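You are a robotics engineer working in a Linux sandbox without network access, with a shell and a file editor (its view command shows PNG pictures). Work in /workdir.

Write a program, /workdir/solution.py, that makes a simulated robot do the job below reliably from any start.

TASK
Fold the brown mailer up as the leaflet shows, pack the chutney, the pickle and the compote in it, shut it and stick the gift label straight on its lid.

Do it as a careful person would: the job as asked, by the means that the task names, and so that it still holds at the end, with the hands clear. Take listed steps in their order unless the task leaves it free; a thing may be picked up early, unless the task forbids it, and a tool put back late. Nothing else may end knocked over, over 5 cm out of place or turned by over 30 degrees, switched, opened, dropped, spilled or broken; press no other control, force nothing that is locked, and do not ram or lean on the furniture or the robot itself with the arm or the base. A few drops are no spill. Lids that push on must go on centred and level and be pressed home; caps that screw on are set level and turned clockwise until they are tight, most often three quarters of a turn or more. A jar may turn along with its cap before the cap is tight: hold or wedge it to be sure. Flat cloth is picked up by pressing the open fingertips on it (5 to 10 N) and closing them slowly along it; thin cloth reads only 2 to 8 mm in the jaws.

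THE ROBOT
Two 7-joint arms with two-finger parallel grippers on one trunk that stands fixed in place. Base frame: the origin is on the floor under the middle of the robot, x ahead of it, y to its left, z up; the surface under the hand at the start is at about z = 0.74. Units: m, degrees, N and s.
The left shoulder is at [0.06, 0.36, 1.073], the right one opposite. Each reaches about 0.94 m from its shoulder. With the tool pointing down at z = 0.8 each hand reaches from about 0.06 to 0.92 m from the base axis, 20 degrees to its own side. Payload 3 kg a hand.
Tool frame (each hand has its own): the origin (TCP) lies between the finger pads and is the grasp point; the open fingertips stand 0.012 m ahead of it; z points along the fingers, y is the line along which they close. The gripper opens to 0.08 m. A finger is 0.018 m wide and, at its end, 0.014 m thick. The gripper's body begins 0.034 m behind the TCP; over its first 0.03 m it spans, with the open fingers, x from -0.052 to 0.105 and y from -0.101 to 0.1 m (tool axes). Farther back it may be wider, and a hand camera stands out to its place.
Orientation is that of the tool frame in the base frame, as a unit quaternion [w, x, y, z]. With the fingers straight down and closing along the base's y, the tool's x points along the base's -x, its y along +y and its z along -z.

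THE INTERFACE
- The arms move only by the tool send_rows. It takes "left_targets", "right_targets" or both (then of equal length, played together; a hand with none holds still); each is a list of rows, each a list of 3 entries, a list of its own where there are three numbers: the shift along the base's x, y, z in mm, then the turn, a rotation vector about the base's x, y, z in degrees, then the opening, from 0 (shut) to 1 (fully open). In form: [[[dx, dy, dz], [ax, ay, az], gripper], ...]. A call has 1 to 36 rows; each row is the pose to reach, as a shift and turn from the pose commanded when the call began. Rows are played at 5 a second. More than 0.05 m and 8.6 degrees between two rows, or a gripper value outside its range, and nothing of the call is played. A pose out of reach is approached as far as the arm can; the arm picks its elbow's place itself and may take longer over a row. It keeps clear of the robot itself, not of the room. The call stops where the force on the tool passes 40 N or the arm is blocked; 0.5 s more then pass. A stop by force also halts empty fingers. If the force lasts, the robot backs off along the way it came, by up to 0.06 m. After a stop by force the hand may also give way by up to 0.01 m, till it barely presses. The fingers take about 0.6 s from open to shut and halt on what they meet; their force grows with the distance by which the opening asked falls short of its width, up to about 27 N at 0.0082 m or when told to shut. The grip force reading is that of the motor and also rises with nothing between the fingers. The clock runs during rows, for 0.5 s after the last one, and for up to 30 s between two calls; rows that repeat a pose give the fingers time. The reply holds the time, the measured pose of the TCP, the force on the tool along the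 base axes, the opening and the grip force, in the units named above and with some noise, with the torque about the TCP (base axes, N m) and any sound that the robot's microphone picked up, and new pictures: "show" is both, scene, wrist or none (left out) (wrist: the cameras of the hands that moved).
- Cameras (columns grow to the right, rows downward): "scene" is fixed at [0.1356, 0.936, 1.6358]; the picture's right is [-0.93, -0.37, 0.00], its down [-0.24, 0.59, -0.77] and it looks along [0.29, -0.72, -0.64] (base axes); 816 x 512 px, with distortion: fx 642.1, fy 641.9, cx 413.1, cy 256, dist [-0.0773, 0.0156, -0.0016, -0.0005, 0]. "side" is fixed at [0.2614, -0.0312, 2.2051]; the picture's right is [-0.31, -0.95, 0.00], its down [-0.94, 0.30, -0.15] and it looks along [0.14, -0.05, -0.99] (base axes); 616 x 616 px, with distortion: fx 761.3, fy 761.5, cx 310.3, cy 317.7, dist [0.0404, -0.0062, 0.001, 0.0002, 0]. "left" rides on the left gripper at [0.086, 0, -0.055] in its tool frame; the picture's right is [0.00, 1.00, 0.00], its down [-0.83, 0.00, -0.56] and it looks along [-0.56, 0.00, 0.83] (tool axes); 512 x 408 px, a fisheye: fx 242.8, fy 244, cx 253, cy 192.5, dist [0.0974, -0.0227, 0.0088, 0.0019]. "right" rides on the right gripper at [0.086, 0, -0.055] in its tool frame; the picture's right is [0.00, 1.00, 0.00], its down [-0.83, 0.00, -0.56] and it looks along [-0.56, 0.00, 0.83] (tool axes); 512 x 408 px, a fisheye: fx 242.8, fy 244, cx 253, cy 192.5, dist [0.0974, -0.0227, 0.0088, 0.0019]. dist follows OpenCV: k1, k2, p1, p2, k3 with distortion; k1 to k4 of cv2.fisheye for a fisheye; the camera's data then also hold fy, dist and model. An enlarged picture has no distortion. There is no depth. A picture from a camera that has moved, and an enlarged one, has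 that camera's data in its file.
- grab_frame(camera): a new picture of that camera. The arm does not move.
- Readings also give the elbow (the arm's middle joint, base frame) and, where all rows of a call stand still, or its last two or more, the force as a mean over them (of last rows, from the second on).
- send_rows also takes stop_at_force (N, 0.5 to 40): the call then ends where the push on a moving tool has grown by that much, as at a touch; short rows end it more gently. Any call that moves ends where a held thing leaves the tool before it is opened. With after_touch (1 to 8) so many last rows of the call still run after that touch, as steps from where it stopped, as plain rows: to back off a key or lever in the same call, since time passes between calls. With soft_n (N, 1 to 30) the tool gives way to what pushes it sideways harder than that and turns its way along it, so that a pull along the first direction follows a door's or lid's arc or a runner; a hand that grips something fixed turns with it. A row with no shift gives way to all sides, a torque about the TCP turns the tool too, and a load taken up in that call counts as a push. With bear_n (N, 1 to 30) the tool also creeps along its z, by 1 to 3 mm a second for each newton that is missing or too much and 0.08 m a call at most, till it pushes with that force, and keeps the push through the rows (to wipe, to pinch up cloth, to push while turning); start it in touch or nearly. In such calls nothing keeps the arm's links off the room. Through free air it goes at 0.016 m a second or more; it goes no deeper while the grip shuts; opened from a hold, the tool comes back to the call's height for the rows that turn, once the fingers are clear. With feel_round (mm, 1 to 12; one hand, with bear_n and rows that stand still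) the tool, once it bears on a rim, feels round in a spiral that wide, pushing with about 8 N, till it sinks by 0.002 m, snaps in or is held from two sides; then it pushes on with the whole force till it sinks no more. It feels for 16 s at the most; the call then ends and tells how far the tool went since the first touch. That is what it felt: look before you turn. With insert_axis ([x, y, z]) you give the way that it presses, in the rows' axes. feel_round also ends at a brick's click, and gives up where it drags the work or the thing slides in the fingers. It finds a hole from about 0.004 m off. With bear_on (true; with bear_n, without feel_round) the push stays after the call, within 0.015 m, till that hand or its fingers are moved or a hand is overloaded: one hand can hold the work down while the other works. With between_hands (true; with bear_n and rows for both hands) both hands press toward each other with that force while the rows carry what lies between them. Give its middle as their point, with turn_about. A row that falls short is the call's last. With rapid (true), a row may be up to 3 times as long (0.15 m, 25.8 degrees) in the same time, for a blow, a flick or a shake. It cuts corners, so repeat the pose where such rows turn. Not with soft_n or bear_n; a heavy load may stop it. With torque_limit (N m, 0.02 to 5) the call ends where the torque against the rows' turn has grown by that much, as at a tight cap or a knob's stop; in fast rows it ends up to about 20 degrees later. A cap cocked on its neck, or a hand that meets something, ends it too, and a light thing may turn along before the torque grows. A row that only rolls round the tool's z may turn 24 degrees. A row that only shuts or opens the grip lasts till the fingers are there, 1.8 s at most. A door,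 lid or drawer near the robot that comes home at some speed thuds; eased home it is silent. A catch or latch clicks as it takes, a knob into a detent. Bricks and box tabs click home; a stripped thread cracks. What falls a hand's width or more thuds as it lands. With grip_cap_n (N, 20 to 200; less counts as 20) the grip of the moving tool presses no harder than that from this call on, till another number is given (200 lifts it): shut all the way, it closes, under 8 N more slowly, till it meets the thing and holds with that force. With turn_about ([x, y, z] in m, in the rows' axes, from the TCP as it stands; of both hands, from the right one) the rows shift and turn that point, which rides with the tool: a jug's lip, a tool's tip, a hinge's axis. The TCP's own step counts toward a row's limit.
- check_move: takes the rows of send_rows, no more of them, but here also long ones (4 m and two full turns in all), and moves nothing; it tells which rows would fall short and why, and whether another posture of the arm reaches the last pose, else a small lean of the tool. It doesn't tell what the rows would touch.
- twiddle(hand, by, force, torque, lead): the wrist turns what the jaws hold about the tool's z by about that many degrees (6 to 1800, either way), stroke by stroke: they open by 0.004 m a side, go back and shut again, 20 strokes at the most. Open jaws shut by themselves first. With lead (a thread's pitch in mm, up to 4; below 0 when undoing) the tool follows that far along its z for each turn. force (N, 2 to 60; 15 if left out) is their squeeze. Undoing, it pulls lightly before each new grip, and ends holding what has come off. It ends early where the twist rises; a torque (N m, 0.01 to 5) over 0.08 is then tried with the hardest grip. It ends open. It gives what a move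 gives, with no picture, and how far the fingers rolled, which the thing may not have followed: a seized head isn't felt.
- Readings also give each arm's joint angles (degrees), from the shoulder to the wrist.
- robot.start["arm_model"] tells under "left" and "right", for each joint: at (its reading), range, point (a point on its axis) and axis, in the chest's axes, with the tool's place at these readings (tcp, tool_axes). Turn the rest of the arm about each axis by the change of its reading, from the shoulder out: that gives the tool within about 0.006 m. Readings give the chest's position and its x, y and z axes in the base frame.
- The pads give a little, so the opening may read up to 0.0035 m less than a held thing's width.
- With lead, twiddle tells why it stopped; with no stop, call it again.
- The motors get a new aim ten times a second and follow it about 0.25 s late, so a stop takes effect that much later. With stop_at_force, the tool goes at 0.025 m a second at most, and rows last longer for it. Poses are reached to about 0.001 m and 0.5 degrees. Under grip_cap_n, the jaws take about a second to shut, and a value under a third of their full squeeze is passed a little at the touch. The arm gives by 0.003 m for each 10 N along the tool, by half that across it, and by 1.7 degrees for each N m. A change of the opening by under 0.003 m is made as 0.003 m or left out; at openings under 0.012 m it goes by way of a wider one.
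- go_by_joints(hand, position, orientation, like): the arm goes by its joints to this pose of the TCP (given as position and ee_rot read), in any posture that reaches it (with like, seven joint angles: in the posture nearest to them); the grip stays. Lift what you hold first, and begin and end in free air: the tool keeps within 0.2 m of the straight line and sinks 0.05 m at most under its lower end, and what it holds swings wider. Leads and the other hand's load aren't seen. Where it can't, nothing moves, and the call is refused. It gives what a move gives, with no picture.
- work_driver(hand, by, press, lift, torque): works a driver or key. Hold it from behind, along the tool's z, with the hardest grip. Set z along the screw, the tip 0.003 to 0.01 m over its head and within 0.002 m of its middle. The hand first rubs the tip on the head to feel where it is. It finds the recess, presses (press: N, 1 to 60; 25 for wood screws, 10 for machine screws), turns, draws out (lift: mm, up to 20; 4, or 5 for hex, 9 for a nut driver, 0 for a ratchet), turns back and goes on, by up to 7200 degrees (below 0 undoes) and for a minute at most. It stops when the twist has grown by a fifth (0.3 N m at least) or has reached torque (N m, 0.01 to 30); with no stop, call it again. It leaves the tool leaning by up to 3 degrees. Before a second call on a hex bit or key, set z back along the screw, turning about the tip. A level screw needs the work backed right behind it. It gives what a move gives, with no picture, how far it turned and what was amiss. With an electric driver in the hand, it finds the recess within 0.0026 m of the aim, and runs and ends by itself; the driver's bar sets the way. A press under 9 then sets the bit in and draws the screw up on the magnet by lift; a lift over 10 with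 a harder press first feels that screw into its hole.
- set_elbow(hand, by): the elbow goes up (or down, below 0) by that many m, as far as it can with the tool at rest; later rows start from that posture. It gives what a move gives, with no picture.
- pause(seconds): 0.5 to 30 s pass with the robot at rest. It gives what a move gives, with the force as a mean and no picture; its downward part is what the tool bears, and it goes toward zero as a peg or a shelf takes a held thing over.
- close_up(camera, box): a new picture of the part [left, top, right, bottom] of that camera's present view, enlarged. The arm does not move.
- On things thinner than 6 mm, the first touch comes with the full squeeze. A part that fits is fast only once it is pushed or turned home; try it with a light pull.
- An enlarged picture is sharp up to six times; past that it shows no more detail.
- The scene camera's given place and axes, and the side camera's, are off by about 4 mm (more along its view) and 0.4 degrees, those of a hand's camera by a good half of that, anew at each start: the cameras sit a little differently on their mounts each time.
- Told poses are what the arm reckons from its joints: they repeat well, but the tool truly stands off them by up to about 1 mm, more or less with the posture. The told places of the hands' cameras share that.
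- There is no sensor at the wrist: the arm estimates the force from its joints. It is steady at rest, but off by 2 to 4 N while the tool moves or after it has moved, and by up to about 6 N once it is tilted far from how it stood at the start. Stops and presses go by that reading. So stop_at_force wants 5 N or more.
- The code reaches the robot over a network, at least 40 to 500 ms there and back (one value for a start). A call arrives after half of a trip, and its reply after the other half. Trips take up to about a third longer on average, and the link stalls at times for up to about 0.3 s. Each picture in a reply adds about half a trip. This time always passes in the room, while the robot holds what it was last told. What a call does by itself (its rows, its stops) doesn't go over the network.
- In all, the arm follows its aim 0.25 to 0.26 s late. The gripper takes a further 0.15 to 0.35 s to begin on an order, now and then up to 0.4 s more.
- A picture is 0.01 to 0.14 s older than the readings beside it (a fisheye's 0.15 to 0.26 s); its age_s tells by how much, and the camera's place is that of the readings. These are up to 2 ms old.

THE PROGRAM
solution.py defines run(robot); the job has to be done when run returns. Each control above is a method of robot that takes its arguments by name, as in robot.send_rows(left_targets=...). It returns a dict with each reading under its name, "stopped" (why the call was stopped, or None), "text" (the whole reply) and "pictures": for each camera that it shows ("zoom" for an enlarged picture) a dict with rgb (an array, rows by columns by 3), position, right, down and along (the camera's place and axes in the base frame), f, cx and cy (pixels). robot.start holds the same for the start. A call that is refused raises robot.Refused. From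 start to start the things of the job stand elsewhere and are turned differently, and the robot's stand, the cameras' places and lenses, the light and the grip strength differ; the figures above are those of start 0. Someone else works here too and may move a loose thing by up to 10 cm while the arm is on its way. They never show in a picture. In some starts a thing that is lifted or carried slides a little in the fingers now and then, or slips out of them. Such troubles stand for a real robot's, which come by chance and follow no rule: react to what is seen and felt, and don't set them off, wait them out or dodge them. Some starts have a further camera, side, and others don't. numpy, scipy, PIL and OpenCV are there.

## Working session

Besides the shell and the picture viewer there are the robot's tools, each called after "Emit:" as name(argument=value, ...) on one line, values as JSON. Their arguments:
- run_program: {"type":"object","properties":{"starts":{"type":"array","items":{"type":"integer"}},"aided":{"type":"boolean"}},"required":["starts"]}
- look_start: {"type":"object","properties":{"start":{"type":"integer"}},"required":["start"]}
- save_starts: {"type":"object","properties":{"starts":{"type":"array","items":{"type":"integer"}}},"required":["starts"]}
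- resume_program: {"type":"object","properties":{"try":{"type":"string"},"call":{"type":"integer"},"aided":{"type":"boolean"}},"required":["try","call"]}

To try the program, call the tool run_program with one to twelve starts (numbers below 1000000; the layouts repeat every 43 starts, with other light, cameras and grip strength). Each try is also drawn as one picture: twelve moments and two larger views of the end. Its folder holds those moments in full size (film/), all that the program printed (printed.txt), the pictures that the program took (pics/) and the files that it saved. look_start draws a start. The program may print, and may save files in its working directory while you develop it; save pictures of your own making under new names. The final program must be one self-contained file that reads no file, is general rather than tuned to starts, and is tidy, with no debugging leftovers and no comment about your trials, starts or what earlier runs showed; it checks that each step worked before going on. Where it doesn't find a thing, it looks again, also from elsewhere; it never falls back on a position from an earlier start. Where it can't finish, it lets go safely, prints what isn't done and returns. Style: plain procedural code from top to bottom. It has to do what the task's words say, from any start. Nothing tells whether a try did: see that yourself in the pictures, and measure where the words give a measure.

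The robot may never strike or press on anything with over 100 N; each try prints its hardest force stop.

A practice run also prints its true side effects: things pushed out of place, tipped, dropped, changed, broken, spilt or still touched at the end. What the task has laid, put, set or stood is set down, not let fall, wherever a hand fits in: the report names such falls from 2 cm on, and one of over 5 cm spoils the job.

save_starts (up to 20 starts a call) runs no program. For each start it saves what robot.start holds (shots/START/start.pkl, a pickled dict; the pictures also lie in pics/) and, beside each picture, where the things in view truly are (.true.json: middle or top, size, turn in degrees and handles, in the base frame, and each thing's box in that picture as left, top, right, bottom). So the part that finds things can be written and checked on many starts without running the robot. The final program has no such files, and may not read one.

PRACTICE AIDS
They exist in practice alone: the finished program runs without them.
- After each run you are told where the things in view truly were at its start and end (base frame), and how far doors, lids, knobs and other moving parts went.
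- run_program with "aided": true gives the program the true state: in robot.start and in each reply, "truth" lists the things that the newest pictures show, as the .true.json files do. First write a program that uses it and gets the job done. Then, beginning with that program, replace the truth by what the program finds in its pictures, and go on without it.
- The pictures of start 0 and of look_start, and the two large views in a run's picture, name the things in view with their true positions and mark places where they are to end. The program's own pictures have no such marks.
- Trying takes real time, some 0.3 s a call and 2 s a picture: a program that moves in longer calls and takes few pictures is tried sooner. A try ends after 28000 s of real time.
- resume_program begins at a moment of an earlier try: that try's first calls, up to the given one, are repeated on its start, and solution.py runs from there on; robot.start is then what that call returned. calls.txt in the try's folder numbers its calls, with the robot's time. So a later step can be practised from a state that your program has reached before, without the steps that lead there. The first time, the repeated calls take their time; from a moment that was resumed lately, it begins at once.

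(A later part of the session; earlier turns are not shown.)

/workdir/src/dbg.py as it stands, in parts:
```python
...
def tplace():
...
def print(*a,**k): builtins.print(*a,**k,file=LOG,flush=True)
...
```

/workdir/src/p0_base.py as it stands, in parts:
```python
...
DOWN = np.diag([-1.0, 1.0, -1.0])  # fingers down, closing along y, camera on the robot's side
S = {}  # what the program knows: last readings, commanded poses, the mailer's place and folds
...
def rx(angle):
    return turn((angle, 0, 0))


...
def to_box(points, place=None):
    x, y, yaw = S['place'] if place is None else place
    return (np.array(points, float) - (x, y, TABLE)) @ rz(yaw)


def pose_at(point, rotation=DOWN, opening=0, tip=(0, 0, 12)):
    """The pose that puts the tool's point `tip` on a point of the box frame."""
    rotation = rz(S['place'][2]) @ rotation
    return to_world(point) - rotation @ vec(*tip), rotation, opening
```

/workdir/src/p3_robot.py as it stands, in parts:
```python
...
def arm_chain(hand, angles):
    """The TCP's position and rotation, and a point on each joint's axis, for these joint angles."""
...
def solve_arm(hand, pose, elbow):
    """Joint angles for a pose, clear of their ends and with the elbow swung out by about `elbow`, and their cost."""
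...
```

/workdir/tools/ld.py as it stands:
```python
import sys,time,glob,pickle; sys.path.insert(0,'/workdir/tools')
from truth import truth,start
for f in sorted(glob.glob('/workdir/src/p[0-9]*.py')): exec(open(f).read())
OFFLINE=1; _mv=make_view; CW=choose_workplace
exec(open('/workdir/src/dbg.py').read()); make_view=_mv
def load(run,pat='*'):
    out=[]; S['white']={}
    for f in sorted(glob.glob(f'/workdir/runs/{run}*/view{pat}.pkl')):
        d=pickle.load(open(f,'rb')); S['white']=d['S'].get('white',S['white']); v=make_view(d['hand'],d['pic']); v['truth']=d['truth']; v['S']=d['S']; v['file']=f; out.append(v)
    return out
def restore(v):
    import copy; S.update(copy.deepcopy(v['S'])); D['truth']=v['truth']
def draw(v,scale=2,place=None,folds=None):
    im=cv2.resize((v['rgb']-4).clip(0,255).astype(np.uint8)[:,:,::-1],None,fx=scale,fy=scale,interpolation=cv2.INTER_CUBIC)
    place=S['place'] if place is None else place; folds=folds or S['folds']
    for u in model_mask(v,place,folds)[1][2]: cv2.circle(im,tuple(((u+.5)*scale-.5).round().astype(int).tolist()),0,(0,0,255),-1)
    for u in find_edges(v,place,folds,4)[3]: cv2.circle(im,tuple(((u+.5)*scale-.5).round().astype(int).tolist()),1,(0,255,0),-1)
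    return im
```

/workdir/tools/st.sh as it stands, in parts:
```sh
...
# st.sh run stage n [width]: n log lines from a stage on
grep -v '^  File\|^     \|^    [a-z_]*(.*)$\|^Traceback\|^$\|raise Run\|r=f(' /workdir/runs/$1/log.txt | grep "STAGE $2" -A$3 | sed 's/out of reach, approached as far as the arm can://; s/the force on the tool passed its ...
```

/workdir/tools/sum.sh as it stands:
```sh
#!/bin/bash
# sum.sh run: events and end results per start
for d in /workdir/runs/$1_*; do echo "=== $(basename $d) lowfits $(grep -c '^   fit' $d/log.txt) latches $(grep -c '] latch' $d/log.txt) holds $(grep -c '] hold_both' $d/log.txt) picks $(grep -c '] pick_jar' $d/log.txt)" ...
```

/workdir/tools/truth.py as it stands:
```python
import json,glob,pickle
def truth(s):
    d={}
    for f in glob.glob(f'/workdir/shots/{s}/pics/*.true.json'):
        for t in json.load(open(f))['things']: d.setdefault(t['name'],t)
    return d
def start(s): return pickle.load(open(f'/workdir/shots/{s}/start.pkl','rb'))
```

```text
truly, parts that move: brown mailer left inner wall turns from 90 (shut) to 0 (open) degrees: 0 at the start, 0 to 140.8 on the way, 92.2 at the end; brown mailer right back ear turns from 90 (shut) to 0 (open) degrees: 0 at the start, 0 to 172 on the way, 89.6 at the end; brown mailer right lid wing turns from 90 (shut) to 0 (open) degrees: 0 at the start, -8.8 to 172 on the way, 103.2 at the end; brown mailer back wall turns from 90 (shut) to 0 (open) degrees: -0 at the start, -0 to 91.9 on the way, 90.6 at the end; brown mailer left wall top turns from 90 (shut) to 0 (open) degrees: 0 at the start, -0.3 to 90.3 on the way, 87.2 at the end; brown mailer right outer wall turns from 90 (shut) to 0 (open) degrees: 0 at the start, 0 to 90.4 on the way, 89.6 at the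 end; brown mailer right wall top turns from 90 (shut) to 0 (open) degrees: 0 at the start, -0.2 to 88.5 on the way, 85.1 at the end; brown mailer lid turns from 90 (shut) to 0 (open) degrees: -0 at the start, -1.4 to 91.5 on the way, 91.5 at the end
DONE

start 206: the program ran to its end; ended at 1091 s after 517 calls; force stops 0; side effects: none; picture: runs/119_start206/film.png
truly, at the start (base frame, m): brown mailer middle [0.423, -0.053, 0.741], turned -82.0 degrees; chutney middle [0.399, 0.23, 0.762], turned -2.0 degrees; brown mailer inside top [0.427, -0.053, 0.743], turned -82.0 degrees; pickle middle [0.618, 0.228, 0.762], turned 157.0 degrees; compote middle [0.443, 0.306, 0.762], turned -19.0 degrees; gift label middle [0.643, -0.432, 0.815], turned -125.0 degrees; brown mailer left back ear middle [0.502, 0.095, 0.741], turned to 0.0 degrees (shut 90.0, open 0.0); brown mailer right back ear middle [0.541, -0.173, 0.741], turned to 0.0 degrees (shut 90.0, open 0.0); brown mailer right lid wing middle [0.64, -0.146, 0.741], turned to 0.0 degrees (shut 90.0, open 0.0); brown mailer left lid wing middle [0.605, 0.097, 0.741], turned to 0.0 degrees (shut 90.0, open 0.0); brown mailer left inner wall middle [0.392, 0.163, 0.741], turned to 0.0 degrees (shut 90.0, open 0.0); brown mailer left wall top middle [0.397, 0.126, 0.741], turned to 0.0 degrees (shut 90.0, open 0.0); brown mailer left outer wall middle [0.402, 0.088, 0.741], turned to 0.0 degrees (shut 90.0, open 0.0); brown mailer right wall top middle [0.448, -0.232, 0.741], turned to 0.0 degrees (shut 90.0, open 0.0); brown mailer right outer wall middle [0.443, -0.195, 0.741], turned to 0.0 degrees (shut 90.0, open 0.0); brown mailer right inner wall middle [0.454, -0.269, 0.741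], turned to 0.0 degrees (shut 90.0, open 0.0)
truly, at the end (base frame, m): brown mailer middle [0.454, 0.009, 0.741], turned -86.0 degrees; gift label middle [0.454, -0.013, 0.81], turned -87.0 degrees; brown mailer lid middle [0.455, 0.009, 0.808], turned to 91.5 degrees (shut 90.0, open 0.0); brown mailer back wall middle [0.52, 0.013, 0.776], turned to 90.6 degrees (shut 90.0, open 0.0); brown mailer right wall top middle [0.46, -0.096, 0.811], turned to 87.3 degrees (shut 90.0, open 0.0); brown mailer left wall top middle [0.448, 0.114, 0.811], turned to 87.6 degrees (shut 90.0, open 0.0); brown mailer right lid wing middle [0.461, -0.086, 0.782], turned to 94.8 degrees (shut 90.0, open 0.0); brown mailer left lid wing middle [0.449, 0.104, 0.782], turned to 93.0 degrees (shut 90.0, open 0.0); brown mailer tuck flap middle [0.391, 0.005, 0.775], turned to 88.1 degrees (shut 90.0, open 0.0); brown mailer front wall middle [0.387, 0.005, 0.776], turned to 89.4 degrees (shut 90.0, open 0.0); brown mailer right inner wall middle [0.46, -0.092, 0.777], turned to 92.1 degrees (shut 90.0, open 0.0); brown mailer left inner wall middle [0.448, 0.11, 0.777], turned to 91.8 degrees (shut 90.0, open 0.0); brown mailer right outer wall middle [0.461, -0.099, 0.776], turned to 89.6 degrees (shut 90.0, open 0.0); brown mailer left outer wall middle [0.447, 0.117, 0.776], turned to 89.6 degrees (shut 90.0, open 0.0); brown mailer right front ear middle [0.424, -0.098, 0.775], turned to 89.6 degrees (shut 90.0, open 0.0); brown mailer left front ear middle [0.411, 0.112, 0.775], turned to 89.6 degrees (shut 90.0, open 0.0)
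truly, parts that move: brown mailer left back ear turns from 90 (shut) to 0 (open) degrees: 0 at the start, 0 to 172 on the way, 89.6 at the end; brown mailer right back ear turns from 90 (shut) to 0 (open) degrees: 0 at the start, 0 to 172 on the way, 89.6 at the end; brown mailer right lid wing turns from 90 (shut) to 0 (open) degrees: 0 at the start, -9.9 to 172 on the way, 94.8 at the end; brown mailer left lid wing turns from 90 (shut) to 0 (open) degrees: 0 at the start, -3.2 to 172 on the way, 93 at the end; brown mailer left inner wall turns from 90 (shut) to 0 (open) degrees: 0 at the start, 0 to 141 on the way, 91.8 at the end; brown mailer left wall top turns from 90 (shut) to 0 (open) degrees: 0 at the start, -0.4 to 89.2 on the way, 87.6 at the end; brown mailer left outer wall turns from 90 (shut) to 0 (open) degrees: 0 at the start, 0 to 90.4 on the way, 89.6 at the end; brown mailer right wall top turns from 90 (shut) to 0 (open) degrees: 0 at the start, -0.3 to 88.5 on the way, 87.3 at the end
DONE
```

```bash
cd /workdir; cp -r src src_bak14; tools/sum.sh 119
```

```text
=== 119_start181 lowfits 0 latches 2 holds 1 picks 6
 STOP 299 row 5 (left): at 40 N   -> observe ['right']  STOP 329 row 6 (left): LEFT  -> carry_jar chutney 
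 chut[30. -0. 25.] pick[-24. 53. 25.] comp[-24. -34. 25.]  gift[ 3. -21. 70.]t2 yaw-1 z[68. 72.]
=== 119_start184 lowfits 0 latches 2 holds 1 picks 6
 STOP 435 row 13 (left): LEFT  -> bend_tuck_flap True 
 chut[28. 0. 25.] pick[-24. 54. 25.] comp[-24. -33. 25.]  gift[ -5. -21. 70.]t2 yaw-0 z[67. 72.]
=== 119_start186 lowfits 1 latches 2 holds 1 picks 6

 chut[29. 0. 25.] pick[-26. 53. 25.] comp[-26. -34. 25.]  gift[ -6. -19. 70.]t2 yaw-0 z[67. 72.]
=== 119_start188 lowfits 0 latches 2 holds 1 picks 7
 STOP 36 row 5 (left): LEFT  -> carry_jar compote  STOP 200 row 5 (right): at 46 N   -> observe ['left'] 
 chut[26. 0. 25.] pick[-23. 54. 25.] comp[-23. -33. 25.]  gift[ -4. -20. 70.]t2 yaw0 z[67. 72.]
=== 119_start194 lowfits 4 latches 2 holds 1 picks 6
 STOP 435 row 13 (left): LEFT  -> bend_tuck_flap True 
 chut[27. 1. 25.] pick[-26. 55. 25.] comp[-22. -32. 25.]  gift[ -5. -19. 70.]t2 yaw-1 z[67. 72.]
=== 119_start200 lowfits 8 latches 2 holds 1 picks 6
 STOP 271 row 7 (left): LEFT  -> observe ['left'] 
 chut[26. 1. 25.] pick[-24. 52. 25.] comp[-24. -34. 25.]  gift[ -3. -20. 70.]t2 yaw0 z[68. 72.]
=== 119_start201 lowfits 2 latches 2 holds 1 picks 6

 chut[26. -0. 25.] pick[-24. 53. 25.] comp[-23. -33. 25.]  gift[ -9. -20. 71.]t2 yaw0 z[69. 72.]
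=== 119_start202 lowfits 13 latches 2 holds 1 picks 6
 STOP 292 row 6 (left): LEFT  -> roll_in left  STOP 459 row 13 (left): LEFT  -> bend_tuck_flap True  STOP 468 row 8 (left): LEFT  -> lower_lid | 
 chut[34. 0. 25.] pick[-23. 54. 25.] comp[-24. -33. 25.]  gift[ -3. -20. 70.]t2 yaw0 z[68. 72.]
=== 119_start203 lowfits 14 latches 2 holds 1 picks 6
 SHORT 478 right hand row 2 (row 2: joint 5, 6 at its end; short by 0.018 m and 0.0 degrees)  -> choose_swing []  STOP 488 row 2 (right): at 40 N   -> label_drift nan 
 chut[24. 1. 25.] pick[-25. 54. 25.] comp[-24. -32. 25.]  gift[ -2. -21. 70.]t2 yaw0 z[68. 72.]
=== 119_start204 lowfits 1 latches 2 holds 1 picks 7
 STOP 271 stopped (left): at 40 N   STOP 273 row 3 (left): at 45 N   -> observe ['right']  STOP 424 row 6 (left): LEFT  -> carry_jar compote 
 chut[28. 0. 25.] pick[-24. 54. 25.] comp[-23. -34. 25.]  gift[ 2. -22. 70.]t2 yaw-1 z[68. 72.]
=== 119_start205 lowfits 5 latches 2 holds 1 picks 6
 SHORT 476 right hand row 4 (row 4: joint 5, 6 at its end; short by 0.007 m and 0.0 degrees)  -> observe ['left'] 
 chut[25. -1. 25.] pick[-26. 52. 25.] comp[-23. -33. 25.]  gift[ -4. -20. 70.]t2 yaw0 z[67. 72.]
=== 119_start206 lowfits 7 latches 2 holds 1 picks 6
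 STOP 447 row 1 (left): LEFT  -> lower_lid | 
 chut[28. -0. 25.] pick[-23. 53. 25.] comp[-24. -34. 25.]  gift[ -1. -22. 70.]t2 yaw-1 z[68. 72.]
```

View /workdir/runs/119_start201/film.png

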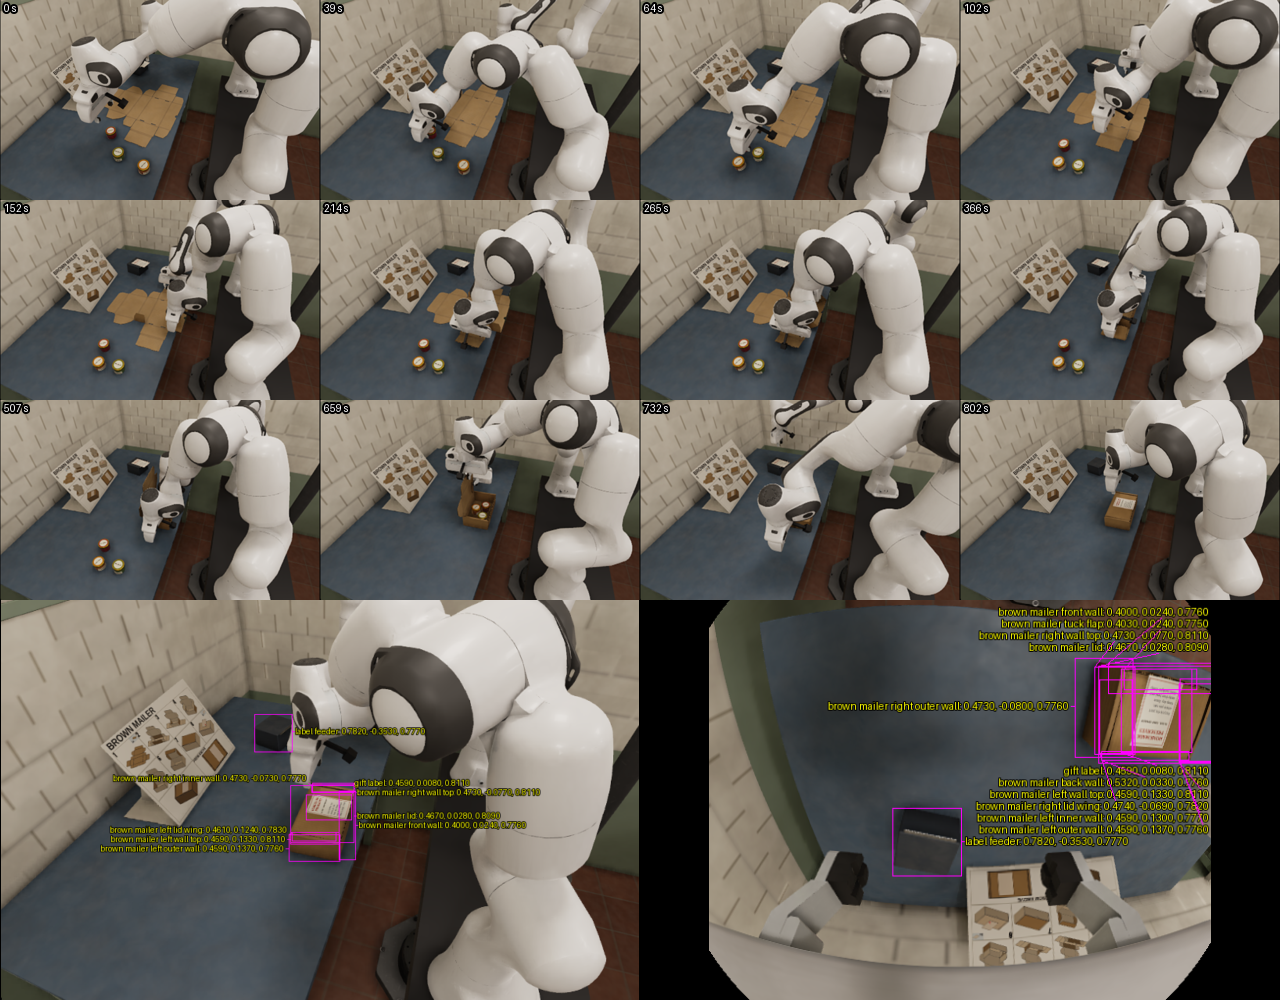

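```bash
cd /workdir && cat src/p7_pack.py src/p9_run.py; awk 'length>120{print FILENAME": "FNR}' src/p*.py
```

```text
# ---------------------------------------------------------------- packing

PACKING = {'chutney': (4, 0), 'pickle': (-24, 30), 'compote': (-24, -33)}  # where the fingers fit beside each jar


def shift_tray():
    """Take the tray by its right wall and slide it to where the lid and the label are in easy reach."""
    places = np.array([(x, y, 0) for x in range(440, 541, 5) for y in np.arange(-200, 1, 10) + S['place'][1]])
    tray = np.array([to_world(rectangle(-67, 67, -110, 110), place) for place in places])
    goal = places[np.argmin(shortfall('inland', tray, 15) + shortfall('clearance', tray, 80)
                            + np.linalg.norm(places[:, :2] - (465, 30), axis=1) / 10)]
    for _ in range(3):
        if (abs(S['place'] - goal) < (15, 30, 5)).all():
            return
        hover('right', finger_pose('right', -15, 105, 45, 45, finger=0))
        move('right', finger_pose('right', -15, 105, 45, 45, finger=0))
        set_jaws('right', 0)
        S['place'] = goal
        move('right', finger_pose('right', -15, 105, 45, 0, finger=0), speed=60)
        set_jaws('right', 45)
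        inspect('right', -20, 270)


def round_the_wing(place):
    """Take the empty left hand to above a place, keeping clear of the lid's upright wing."""
    start, goal = to_box([S['left'][0], vec(*place[:2], TABLE)])[:, :2]
    corners = [(x, max(y, 290)) for x, y in (start, goal) if max(start[0], goal[0]) > 0]
    rise_to('left', TABLE + 140)
    move('left', *(pose_at((*point, 140), DOWN, 80) for point in corners + [goal]), speed=220)
    raise_elbow('left')


def jars_in_box():
    """How many jars stand in the tray."""
    round_the_wing(to_world((-15, 0, 0)))
    seen = find_jars(look('left')[0], S['place'], 140, 1, JAR_HEIGHT + 3)
    return sum((abs(to_box((x, y, TABLE))[:2]) < (50, 85)).all() for x, y, _ in seen)


def push_jar(start, end, opening):
    """Lower the fingertips into the tray at `start` and push on to `end`."""
    move('left', pose_at((*start, 62), DOWN, opening))
    move('left', pose_at((*start, 30), DOWN, opening), pose_at((*end, 30), DOWN, opening), speed=60)
    back = 0.75 * vec(*end) + 0.25 * vec(*start)
    move('left', pose_at((*back, 32), DOWN, opening), pose_at((*back, 90), DOWN, opening))


def pack_jar(name):
    """Fetch a jar, lift it over the left wall and stand it in the tray."""
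    before, upright = jars_in_box(), (S['place'][2], 0)
    for _ in range(5):
        round_the_wing(S['jars'][name])
        lean = pick_jar(name)
        if lean:  # a leaning hand doesn't fit in the tray
            put_aside(name, lean, [S['place']])
        elif carry_jar(name, to_world((-30, 290, 0)), upright):
            observe(['right'])
            if holds_jar() and move('left', pose_at((-30, 170, GRIP_HEIGHT + 15)), pose_at((-30, 160, 120)),
                                    pose_at((*PACKING[name], 120)), speed=220):
                set_jar_down(to_world((*PACKING[name], 0)), 3, upright, 60)
            S['jars'][name][:2] = S['left'][0][:2]
            if jars_in_box() > before:
                return
    raise RuntimeError(f'the {name} is not in the box')


def pack():
    go_by_joints('left', pose_at((-20, 300, 200), DOWN, 80), 0)
    shift_tray()
    hover('right', finger_pose('right', -20, 345, 170, 80, finger=0))
    pack_jar('chutney')
    push_jar((-42, 0), (0, 0), 24)
    pack_jar('pickle')
    push_jar((-24, -18), (-24, 15), 0)
    pack_jar('compote')


# ---------------------------------------------------------------- shutting the lid

LID_HINGE, LID_LENGTH = vec(66.5, 70.5), 130  # x and z of the hinge


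def side_pose(hand, x, y, z, opening, thickness=0):
    """The hand lies level and comes from its own side; the front finger's tip is at this point."""
    side = SIDE[hand]
    return pose_at((x, side * y, z), rx(-side * 90) @ rz(90 * side) @ DOWN, opening,
                   (0, side * (opening / 2 + thickness), 12))


def top_pose(x, z, opening, lean=0, thickness=0, y=0, finger=1):
    """The left hand closes along the box's x; its front (1) or back (-1) finger's tip is at this point."""
    return pose_at((x, y, z), ry(lean) @ rz(-90) @ DOWN, opening, (0, -finger * (opening / 2 + thickness), 12))


def outer_face(angle, length):
    """A point on the outer face of a flap of the upright lid, which is bent toward the robot by `angle`."""
    return length * along(angle + 90) + 1.5 * along(angle)


def clamp_wing(hand):
    """Sweep the wing round and squeeze it flat on the lid."""
    def behind(angle, length, opening, thickness=0):
        return side_pose(hand, *(vec(66.5, 97) + outer_face(angle, length)), 155, opening, thickness)

    go_by_joints(hand, side_pose(hand, 95, 280, 230, S[hand][2], 14), 10)
    move(hand, side_pose(hand, 95, 200, 155, 60, 14), side_pose(hand, 95, 142, 155, 60, 14))
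    move(hand, *(behind(angle, 47, 60, 14) for angle in range(0, 91, 15)),
         *(behind(*step) for step in ((100, 35, 60), (115, 37, 55), (130, 38, 48), (145, 38, 38), (160, 38, 26),
                                      (170, 38, 14))), side_pose(hand, 66.5, 59, 155, 0), speed=80, dwell=3)
    return gap(hand) > 4.5


def release_wing(hand):
    move(hand, side_pose(hand, 51.5, 59, 155, 30), side_pose(hand, 36.5, 59, 155, 60), dwell=1)
    move(hand, side_pose(hand, 36.5, 200, 155, 60))


def straighten_wing():
    """The long squeeze leaves the right wing bent too far in; a finger round its edge draws it back."""
    def hook(x, y, yaw=37):
        return pose_at((x, -y, 150), rz(-yaw) @ rx(80) @ rz(-90) @ DOWN, 0, (0, 14, 12))

    if move('right', hook(-25, 130, 10), hook(-25, 50), hook(21, 50)):
        move('right', hook(21, 79), speed=50, dwell=1)
        move('right', hook(0, 79))
    move('right', hook(-25, 79), hook(-25, 130, 10), side_pose('right', 36.5, 280, 230, 0))


def hold_tuck_flap():
    hover('left', top_pose(31.5, 305, 70, y=290))
    move('left', top_pose(31.5, 305, 70), top_pose(31.5, 235, 70), speed=200)
    move('left', top_pose(66.5, 235, 0), dwell=3)
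    move('left', top_pose(66.5, 231, 0), speed=20)
    return gap('left') > 1.2


def tuck_claw(lid):
    """The front finger holds the tuck flap bent under, the back finger lies on the lid."""
    tip = outer_face(118, 38) + (0, LID_LENGTH)
    return top_pose(*(LID_HINGE + rz(lid)[:2, :2] @ tip), (1.5 - tip[0]) / cos(50), 50 - lid)


def bend_tuck_flap():
    def behind(angle, length, thickness=0):
        return top_pose(*(LID_HINGE + (0, LID_LENGTH) + outer_face(angle, length)), 70,
                        np.interp(angle, (30, 100), (25, 50)), thickness)

    go_by_joints('left', top_pose(100, 320, S['left'][2], 25, 14, 250), 30)
    return (move('left', top_pose(100, 320, 70, 25, 14), top_pose(88, 245, 70, 25, 14))
            and move('left', *(behind(angle, 45, 14) for angle in (0, 15, 30, 45)),
                     *(behind(angle, 38) for angle in (55, 70, 85, 100, 118)), tuck_claw(0), speed=80, dwell=2))


def lower_lid():
    """Swing the lid down till the tuck flap is inside the front wall, then press it home."""
    move('left', *map(tuck_claw, np.linspace(0, 55, 8)))
    move('left', *map(tuck_claw, (60, 65, 70)), speed=60)
    reach = np.linalg.norm(tip_of('left', (0, S['left'][2] / 2, 12))[::2] - LID_HINGE)
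    move('left', *(top_pose(*(LID_HINGE + outer_face(lid, reach + further)), opening, lean, finger=-1)
                   for lid, further, lean, opening in ((72, 3, -18, 70), (76, 8, -12, 80), (82, 12, -6, 80),
                                                       (87, 16, 0, 80), (90, 16, 0, 80), (94, 16, 0, 80))),
         speed=30, dwell=2)
    rise('left', 70)


def shut():
    hover('left', pose_at((-20, 290, 200), DOWN, 80))
    observe(HANDS)
    if not (hold_tuck_flap() and clamp_wing('right')):
        raise RuntimeError('the right wing could not be creased')
    move('right', side_pose('right', 66.5, 59, 151, 0), speed=20)
    move('left', top_pose(41.5, 235, 50), dwell=2)
    move('left', top_pose(41.5, 315, 50), top_pose(41.5, 315, 50, y=290), speed=200)
    if not clamp_wing('left'):
        raise RuntimeError('the left wing could not be creased')
    release_wing('left')
    move('left', side_pose('left', 36.5, 280, 230, 60))
    if not bend_tuck_flap():
        raise RuntimeError('the tuck flap could not be bent')
    release_wing('right')
    straighten_wing()
    lower_lid()
    closing = ('lid', 'tuck', 'left wing', 'right wing')
    inspect('left', -20, 200, **dict.fromkeys(closing, 90))
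    if min(S['folds'][name] for name in closing) < 78:
        raise RuntimeError('the lid is not shut')
    S['locked'] += closing
    S['folds'].update(dict.fromkeys(closing, 90))


# ---------------------------------------------------------------- the job

STEPS = [survey, make_room, crease_blank, stand_walls, fold_left, fold_right, pack, shut, stick_label]


def run(robot):
    start_up(robot)
    for number, step in enumerate(STEPS):
        try:
            step()
        except (RuntimeError, robot.Refused) as trouble:
            print(f'Stopped, as {trouble}.')
            print('Not done:', ', '.join(left.__name__.replace('_', ' ') for left in STEPS[number:]))
            let_go()
            return
    print('The mailer is folded, packed, shut and labelled.')
src/p4_place.py: 75
src/p6_fold.py: 273
```

```bash
cd /workdir && f(){ grep -v '^  File' runs/$1/log.txt | grep -B$3 -A$4 "$2" | sed 's/the force on the tool passed its limit//; s/(the readings.*//; s/; the commanded.*//; s/stopped in //; s/  */ /g; s/\. / /g; s/\.\]/]/g; s/\[ /[/g; s/ [lr]w=[-0-9/]*//g; s/ [lr][bf]e=9[0-9]\(\/[89][0-9]\)\?//g' | cut -c1-190; echo; }; f 119_start203 'STOP 488' 3 3; sed -n 484,490p runs/119_start203/calls.txt | tr '\n' ';'; echo; f 119_start188 'STOP 200' 3 4; sed -n 196,202p runs/119_start188/calls.txt| tr '\n' ';'; echo; f 119_start204 'STOP 271' 3 7; sed -n 266,275p runs/119_start204/calls.txt| tr '\n' ';'; echo; f 119_start181 'STOP 299' 3 4; for s in 202 203 200 206; do echo == $s; grep -A1 '^   fit' runs/119_start$s/log.txt | grep -v '^--' | sed 's/  */ /g; s/| F.*//' | cut -c1-110; done
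```

```text
 mv 478 r[-102.3 -445.2 256.5] g34.2 F[-3 -2 -4] lr=87
[481 795s] choose_swing [] 35 | [-1.2 -0.2 -0.2] lr=90/87 | F [-1 -1 -1] [-1 -2 -2] sw [-6, -17]
[484 798s] label_drift 1.2273822315705838 | [-1.2 -0.2 -0.2] lr=90/87 | F [-0 -0 -0] [-1 -2 -4] sw [-6, -22] gift[-50 -455 75] yaw-9 z[74 76]
 STOP 488 row 2 (right hand): at 40 N 
 mv 488 r[-80.1 -449.9 96.8] g0.4 F[-3 -2 1] lr=87
[492 809s] label_drift nan | [-1.2 -0.2 -0.2] lr=90/87 | F [0 -1 0] [-2 -3 -4] sw [-6, -23] gift[-23 -458 171]t66 yaw-8 z[119 223]
[492 809s] peel_label True | [-1.2 -0.2 -0.2] lr=90/87 | F [0 -1 0] [-2 -3 -4] sw [-6, -23] gift[-23 -458 171]t66 yaw-8 z[119 223]

484 797.5 s grab_frame;485 799.2 s send_rows;486 800.8 s send_rows;487 803.0 s send_rows;488 803.9 s send_rows;489 805.7 s send_rows;490 807.5 s send_rows;
[193 289s] raise_wall right front False | [0.1 1 0.4] F=29/39 li=21 ri=26 | F [0 3 27] [2 1 2] sw [17, 5]
[196 292s] observe ['right'] front 376 0.97 | [-0.5 0.7 0.2] F=41/39 li=21 ri=26 | F [1 4 27] [-1 -0 0] sw [17, 17]
== STAGE 3 stand_walls after call 196
 STOP 200 row 5 (right hand): at 46 N 
 mv 200 r[0.4 -159.4 5.9] g79.8 F[2 2 4] li=23 ri=26
[203 305s] observe ['left'] 373 0.99 | [-0.3 0.8 0.1] F=40 li=23 ri=26 | F [-0 -1 1] [8 1 26] sw [-9, 17]
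[210 317s] raise_wall left back False | [3 0.6 -0.6] B=0/17 F=40 li=23 ri=26 | F [-1 -1 0] [-1 -0 27] sw [21, 17]
[214 321s] observe ('left', 'right') back 373 0.82 | [-0 1 -0] B=17 F=39 li=23 ri=26 | F [0 0 0] [-1 0 27] sw [-9, 17]

196 291.8 s grab_frame;197 295.9 s send_rows;198 299.2 s send_rows;199 300.7 s send_rows;200 302.5 s send_rows;201 303.7 s send_rows;202 304.8 s pause;
[264 422s] latch left True | [-0.3 -0.5 -0.7] ri=24 | F [-1 -0 0] [0 3 18] sw [38, -16]
== STAGE 5 fold_right after call 268
[270 431s] observe ['right'] 242 0.98 | [0.9 -0.4 -0.2] ri=23 | F [-0 -2 0] [0 0 -1] sw [38, -4]
 STOP 271 stopped (left hand): at 40 N 
 STOP 273 row 3 (left hand): at 45 N 
 mv 274 l[97.7 246.6 157 ] g79.9 F[0 -0 0] rbe=86 rfe=86 ri=22
 fit 4 0.02 [424.4 41.2 4.9]
[285 454s] observe ['right'] 242 0.93 | [-0.3 -0.8 0.1] ri=24 | F [-2 -1 14] [0 1 1] sw [10, -4]
[288 457s] observe ['right'] 253 0.97 | [0.5 -0.2 -0.1] ri=23 | F [-0 -1 -0] [1 1 0] sw [3, -4]
[296 467s] observe ['right'] 250 0.97 | [0.9 -0.3 -0.2] ri=23 | F [1 -1 14] [0 1 1] sw [47, -4]
[296 467s] hold_left_ridge | [0.9 -0.3 -0.2] ri=23 | F [1 -1 14] [0 1 1] sw [47, -4]

266 425.9 s send_rows;267 428.3 s go_by_joints;268 430.0 s send_rows;269 431.1 s pause;270 431.1 s grab_frame;271 435.1 s go_by_joints;272 435.8 s send_rows;273 436.9 s send_rows;274 437.6 s send_rows;275 445.4 s send_rows;
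[290 498s] observe ['right'] right outer 136 0.91 | [0.9 0.3 0.3] ro=37 ri=55 | F [0 1 14] [-0 2 0] sw [4, 1]
[290 498s] hold_left_ridge | [0.9 0.3 0.3] ro=37 ri=55 | F [0 1 14] [-0 2 0] sw [4, 1]
[294 508s] roll_in right True | [0.9 -2 0.3] ro=37/90 rr=0/14 ri=55/139 | F [-2 1 15] [-1 4 6] sw [4, -9]
 STOP 299 row 5 (left hand): at 40 N 
 SOUND 305 heard: click, click
[311 564s] observe ['right'] 155 1.00 | [1 0.6 -0 ] li=90/93 | F [1 -2 10] [-2 -0 -0] sw [3, 3]
[311 564s] latch right True | [1 0.6 -0 ] li=90/93 | F [1 -2 10] [-2 -0 -0] sw [3, 3]
[315 568s] observe ['left'] 145 1.00 | [-0.3 -0.1 -0.5] lr=90/87 | F [1 -2 -0] [-0 1 0] sw [2, 3]

== 202
 fit 345 0.75 [466.2 17.6 -0.9]
 fit 344 0.75 [466.1 17.6 -0.9]
 fit 352 0.76 [466. 17.7 -0.9]
 fit 353 0.76 [466. 17.7 -0.9]
 fit 399 0.79 [466.2 17.7 -0.8]
 fit 396 0.79 [466.2 17.7 -0.8]
[230 366s] observe ('left', 'right') back 450 0.82 | [-0.4 0.9 -0.4] B=17 F=42/40 li=24 ri=23 
 fit 333 0.77 [465.2 18.1 -0.4]
 fit 332 0.76 [465.2 18.1 -0.4]
 fit 332 0.78 [465.1 18.1 -0.4]
 fit 333 0.79 [465.2 18. -0.4]
 fit 349 0.79 [465.1 17.9 -0.3]
 fit 350 0.79 [465.1 17.9 -0.4]
[252 396s] observe ('left', 'right') back 427 0.85 | [-0.4 0.9 -0.5] B=25 F=42/40 li=24 ri=23 
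 fit 122 0.76 [467.9 19.1 2. ]
[337 570s] observe ['right'] right outer 133 0.82 | [ 0.1 -0.3 0.6] F=90/86 lr=90/87 ro=36 ri=56 
== 203
 fit 367 0.72 [448.7 54.4 0.2]
 fit 370 0.72 [448.7 54.5 0.2]
 fit 373 0.73 [448.7 54.8 0.2]
 fit 376 0.73 [448.7 54.7 0.2]
 fit 439 0.78 [448.7 54.4 0.2]
 fit 437 0.78 [448.6 54.5 0.2]
[214 320s] observe ('left', 'right') back 466 0.82 | [-0.5 0.8 0.2] B=16 F=42/40 li=25/23 ri=25 
 fit 355 0.75 [446.8 55.5 0.7]
 fit 358 0.75 [446.8 55.6 0.7]
 fit 357 0.74 [446.8 55.5 0.7]
 fit 356 0.74 [446.9 55.5 0.7]
 fit 388 0.78 [447.3 56.1 0.7]
 fit 389 0.79 [447.3 56.1 0.7]
 fit 433 0.79 [447.2 56.6 0.7]
 fit 439 0.8 [447.3 56.5 0.7]
[236 345s] observe ('left', 'right') back 439 0.80 | [-0.1 1.8 0.1] B=24 F=42/40 li=24 ri=24 
== 200
 fit 375 0.79 [468.9 28.5 -0.2]
 fit 372 0.78 [469. 28.5 -0.2]
 fit 359 0.76 [469.4 28.5 -0.1]
 fit 375 0.78 [468.9 28.6 -0.2]
[207 297s] observe ('left', 'right') back 430 0.83 | [ 0.7 1.7 -0. ] B=17 F=41 li=24 ri=22 
 fit 330 0.8 [466.2 29.4 0.6]
 fit 333 0.8 [466.1 29.5 0.5]
 fit 369 0.79 [466.5 29.6 0.6]
 fit 371 0.8 [466.6 29.6 0.6]
[229 321s] observe ('left', 'right') back 440 0.83 | [1. 2.1 0. ] B=25 F=41 li=23 ri=22 
== 206
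 fit 351 0.79 [452.9 6.3 1.3]
 fit 353 0.8 [452.8 6.3 1.3]
[203 405s] observe ('left', 'right') back 357 0.81 | [-0.4 0.8 0. ] B=19 F=43 li=25 ri=25 
 fit 318 0.78 [451.2 6.9 1.8]
 fit 319 0.78 [451.1 6.9 1.8]
 fit 315 0.8 [451.1 6.9 1.8]
 fit 357 0.8 [451.3 6.9 1.8]
 fit 355 0.79 [451.3 6.9 1.8]
[225 443s] observe ('left', 'right') back 435 0.85 | [-0.6 0.9 0.1] B=27 F=43 li=25 ri=25 
```

```bash
cd /workdir && ls runs/119_start204/film; cat > /tmp/a.py <<'E'
exec(open('/workdir/tools/ld.py').read())
P=builtins.print
d=pickle.load(open('/workdir/runs/119_start204/stage5.pkl','rb')); S.update(d['S'])
P(S['place'],S['last']['left_joint angles'],S['last']['left_elbow'],to_box(S['left'][0]))
def palm(y, z): return pose_at((0, y, z), rx(-12) @ DOWN, 80, (0, -30, -35))
g,c=solve_arm('left',palm(107,80),25); P(g,c)
for a in np.linspace(S['last']['left_joint angles'],g,7):
    p,R,j=arm_chain('left',a); P(to_box(p),R[:,2],j[3])
vs=load('119_start204','2[78]*')
for v in vs:
    restore(v); P(v['file'][-12:], tplace())
E
python3 /tmp/a.py; for r in runs/119_start*; do python3 - <<E
import pickle,numpy as np
d=pickle.load(open('$r/stage5.pkl','rb'))['S']; e=pickle.load(open('$r/stage6.pkl','rb'))['S']
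print('$r'[-3:],d['place'].round(),np.round(d['last']['left_joint angles']).astype(int),np.round(e['last']['left_joint angles']).astype(int))
E
done
```

```text
00_0s.png
01_36s.png
02_72s.png
03_110s.png
04_161s.png
05_230s.png
06_287s.png
07_400s.png
08_555s.png
09_686s.png
10_801s.png
11_869s.png
[421.2  38.5   3.3] [72.0, -39.6, -75.6, 163.6, -58.9, 46.1, 52.2] [0.0789, 0.5609, 1.3301] [-19. 270. 147.]
[-25.7  26.8  37.1 152.4 -51.5   5.2  62.5] 0.4396865091705416
[-19.1 270.2 146.5] [-0. -0. -1.] [  78.2  561.4 1329.8]
[ 26.7 298.7 185.4] [ 0.2  0.2 -1. ] [  53.9  491.  1372.4]
[ 50.5 304.8 189.4] [ 0.2  0.3 -0.9] [  66.4  420.3 1394.2]
[ 57.  292.5 154.9] [ 0.2  0.3 -0.9] [ 109.   368.6 1396. ]
[ 44.7 262.3  97.4] [ 0.2  0.2 -1. ] [ 166.7  347.9 1381.5]
[ 19.  207.9  47.5] [ 0.1  0.1 -1. ] [ 222.6  360.9 1356.2]
[  0.3 129.3  39.6] [ 0.  -0.2 -1. ] [ 262.4  402.5 1325.7]
view270r.pkl [423.8  41.3   5.1]
view283r.pkl [392.2 -29.5  -2.4]
view285r.pkl [392.2 -29.5  -2.4]
view288r.pkl [392.2 -29.5  -2.4]
181 [447.   4.   2.] [ 37 -10 -26 162  -9  27  21] [ 24 -10 -11 162  -4  27  21]
184 [464.  17.   3.] [ 32  -8 -22 160  -6  27  19] [ 24  -9 -13 162  -4  27  20]
186 [491. 272.   2.] [-50   2  26 149  -2  30 -20] [ -8   3  -6 147   1  30 -22]
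188 [376. -26.   5.] [ 82 -46 -75 166 -63  51  66] [ -9 -29  46 174  39  34   7]
194 [451. 127.   3.] [ 131   14 -132  163   23   29  -19] [  8 -12 -16 165  -7  27   4]
200 [468.  31.   1.] [ 59 -10 -53 158 -16  28  22] [ 25  -8 -16 160  -4  27  15]
201 [464.  20.   1.] [ 87 -36 -85 155 -56  45  51] [ 22  -8 -13 160  -4  27  17]
202 [466.  16.   0.] [ 28  -5 -18 157  -4  28  13] [ 24  -7 -14 159  -4  28  16]
203 [450.  57.   2.] [ 50 -14 -50 162 -23  29  24] [ 20 -12 -17 164  -8  27  14]
204 [421.  38.   3.] [ 72 -40 -76 164 -59  46  52] [-90  47  99 160 -65  53  62]
205 [444. 168.   1.] [-123   30  102  159  -50   39   24] [-118   58   95  157  -72   62   39]
206 [453.   5.   2.] [ 33  -9 -21 161  -7  27  20] [ 33 -10 -22 163  -8  28  24]
```

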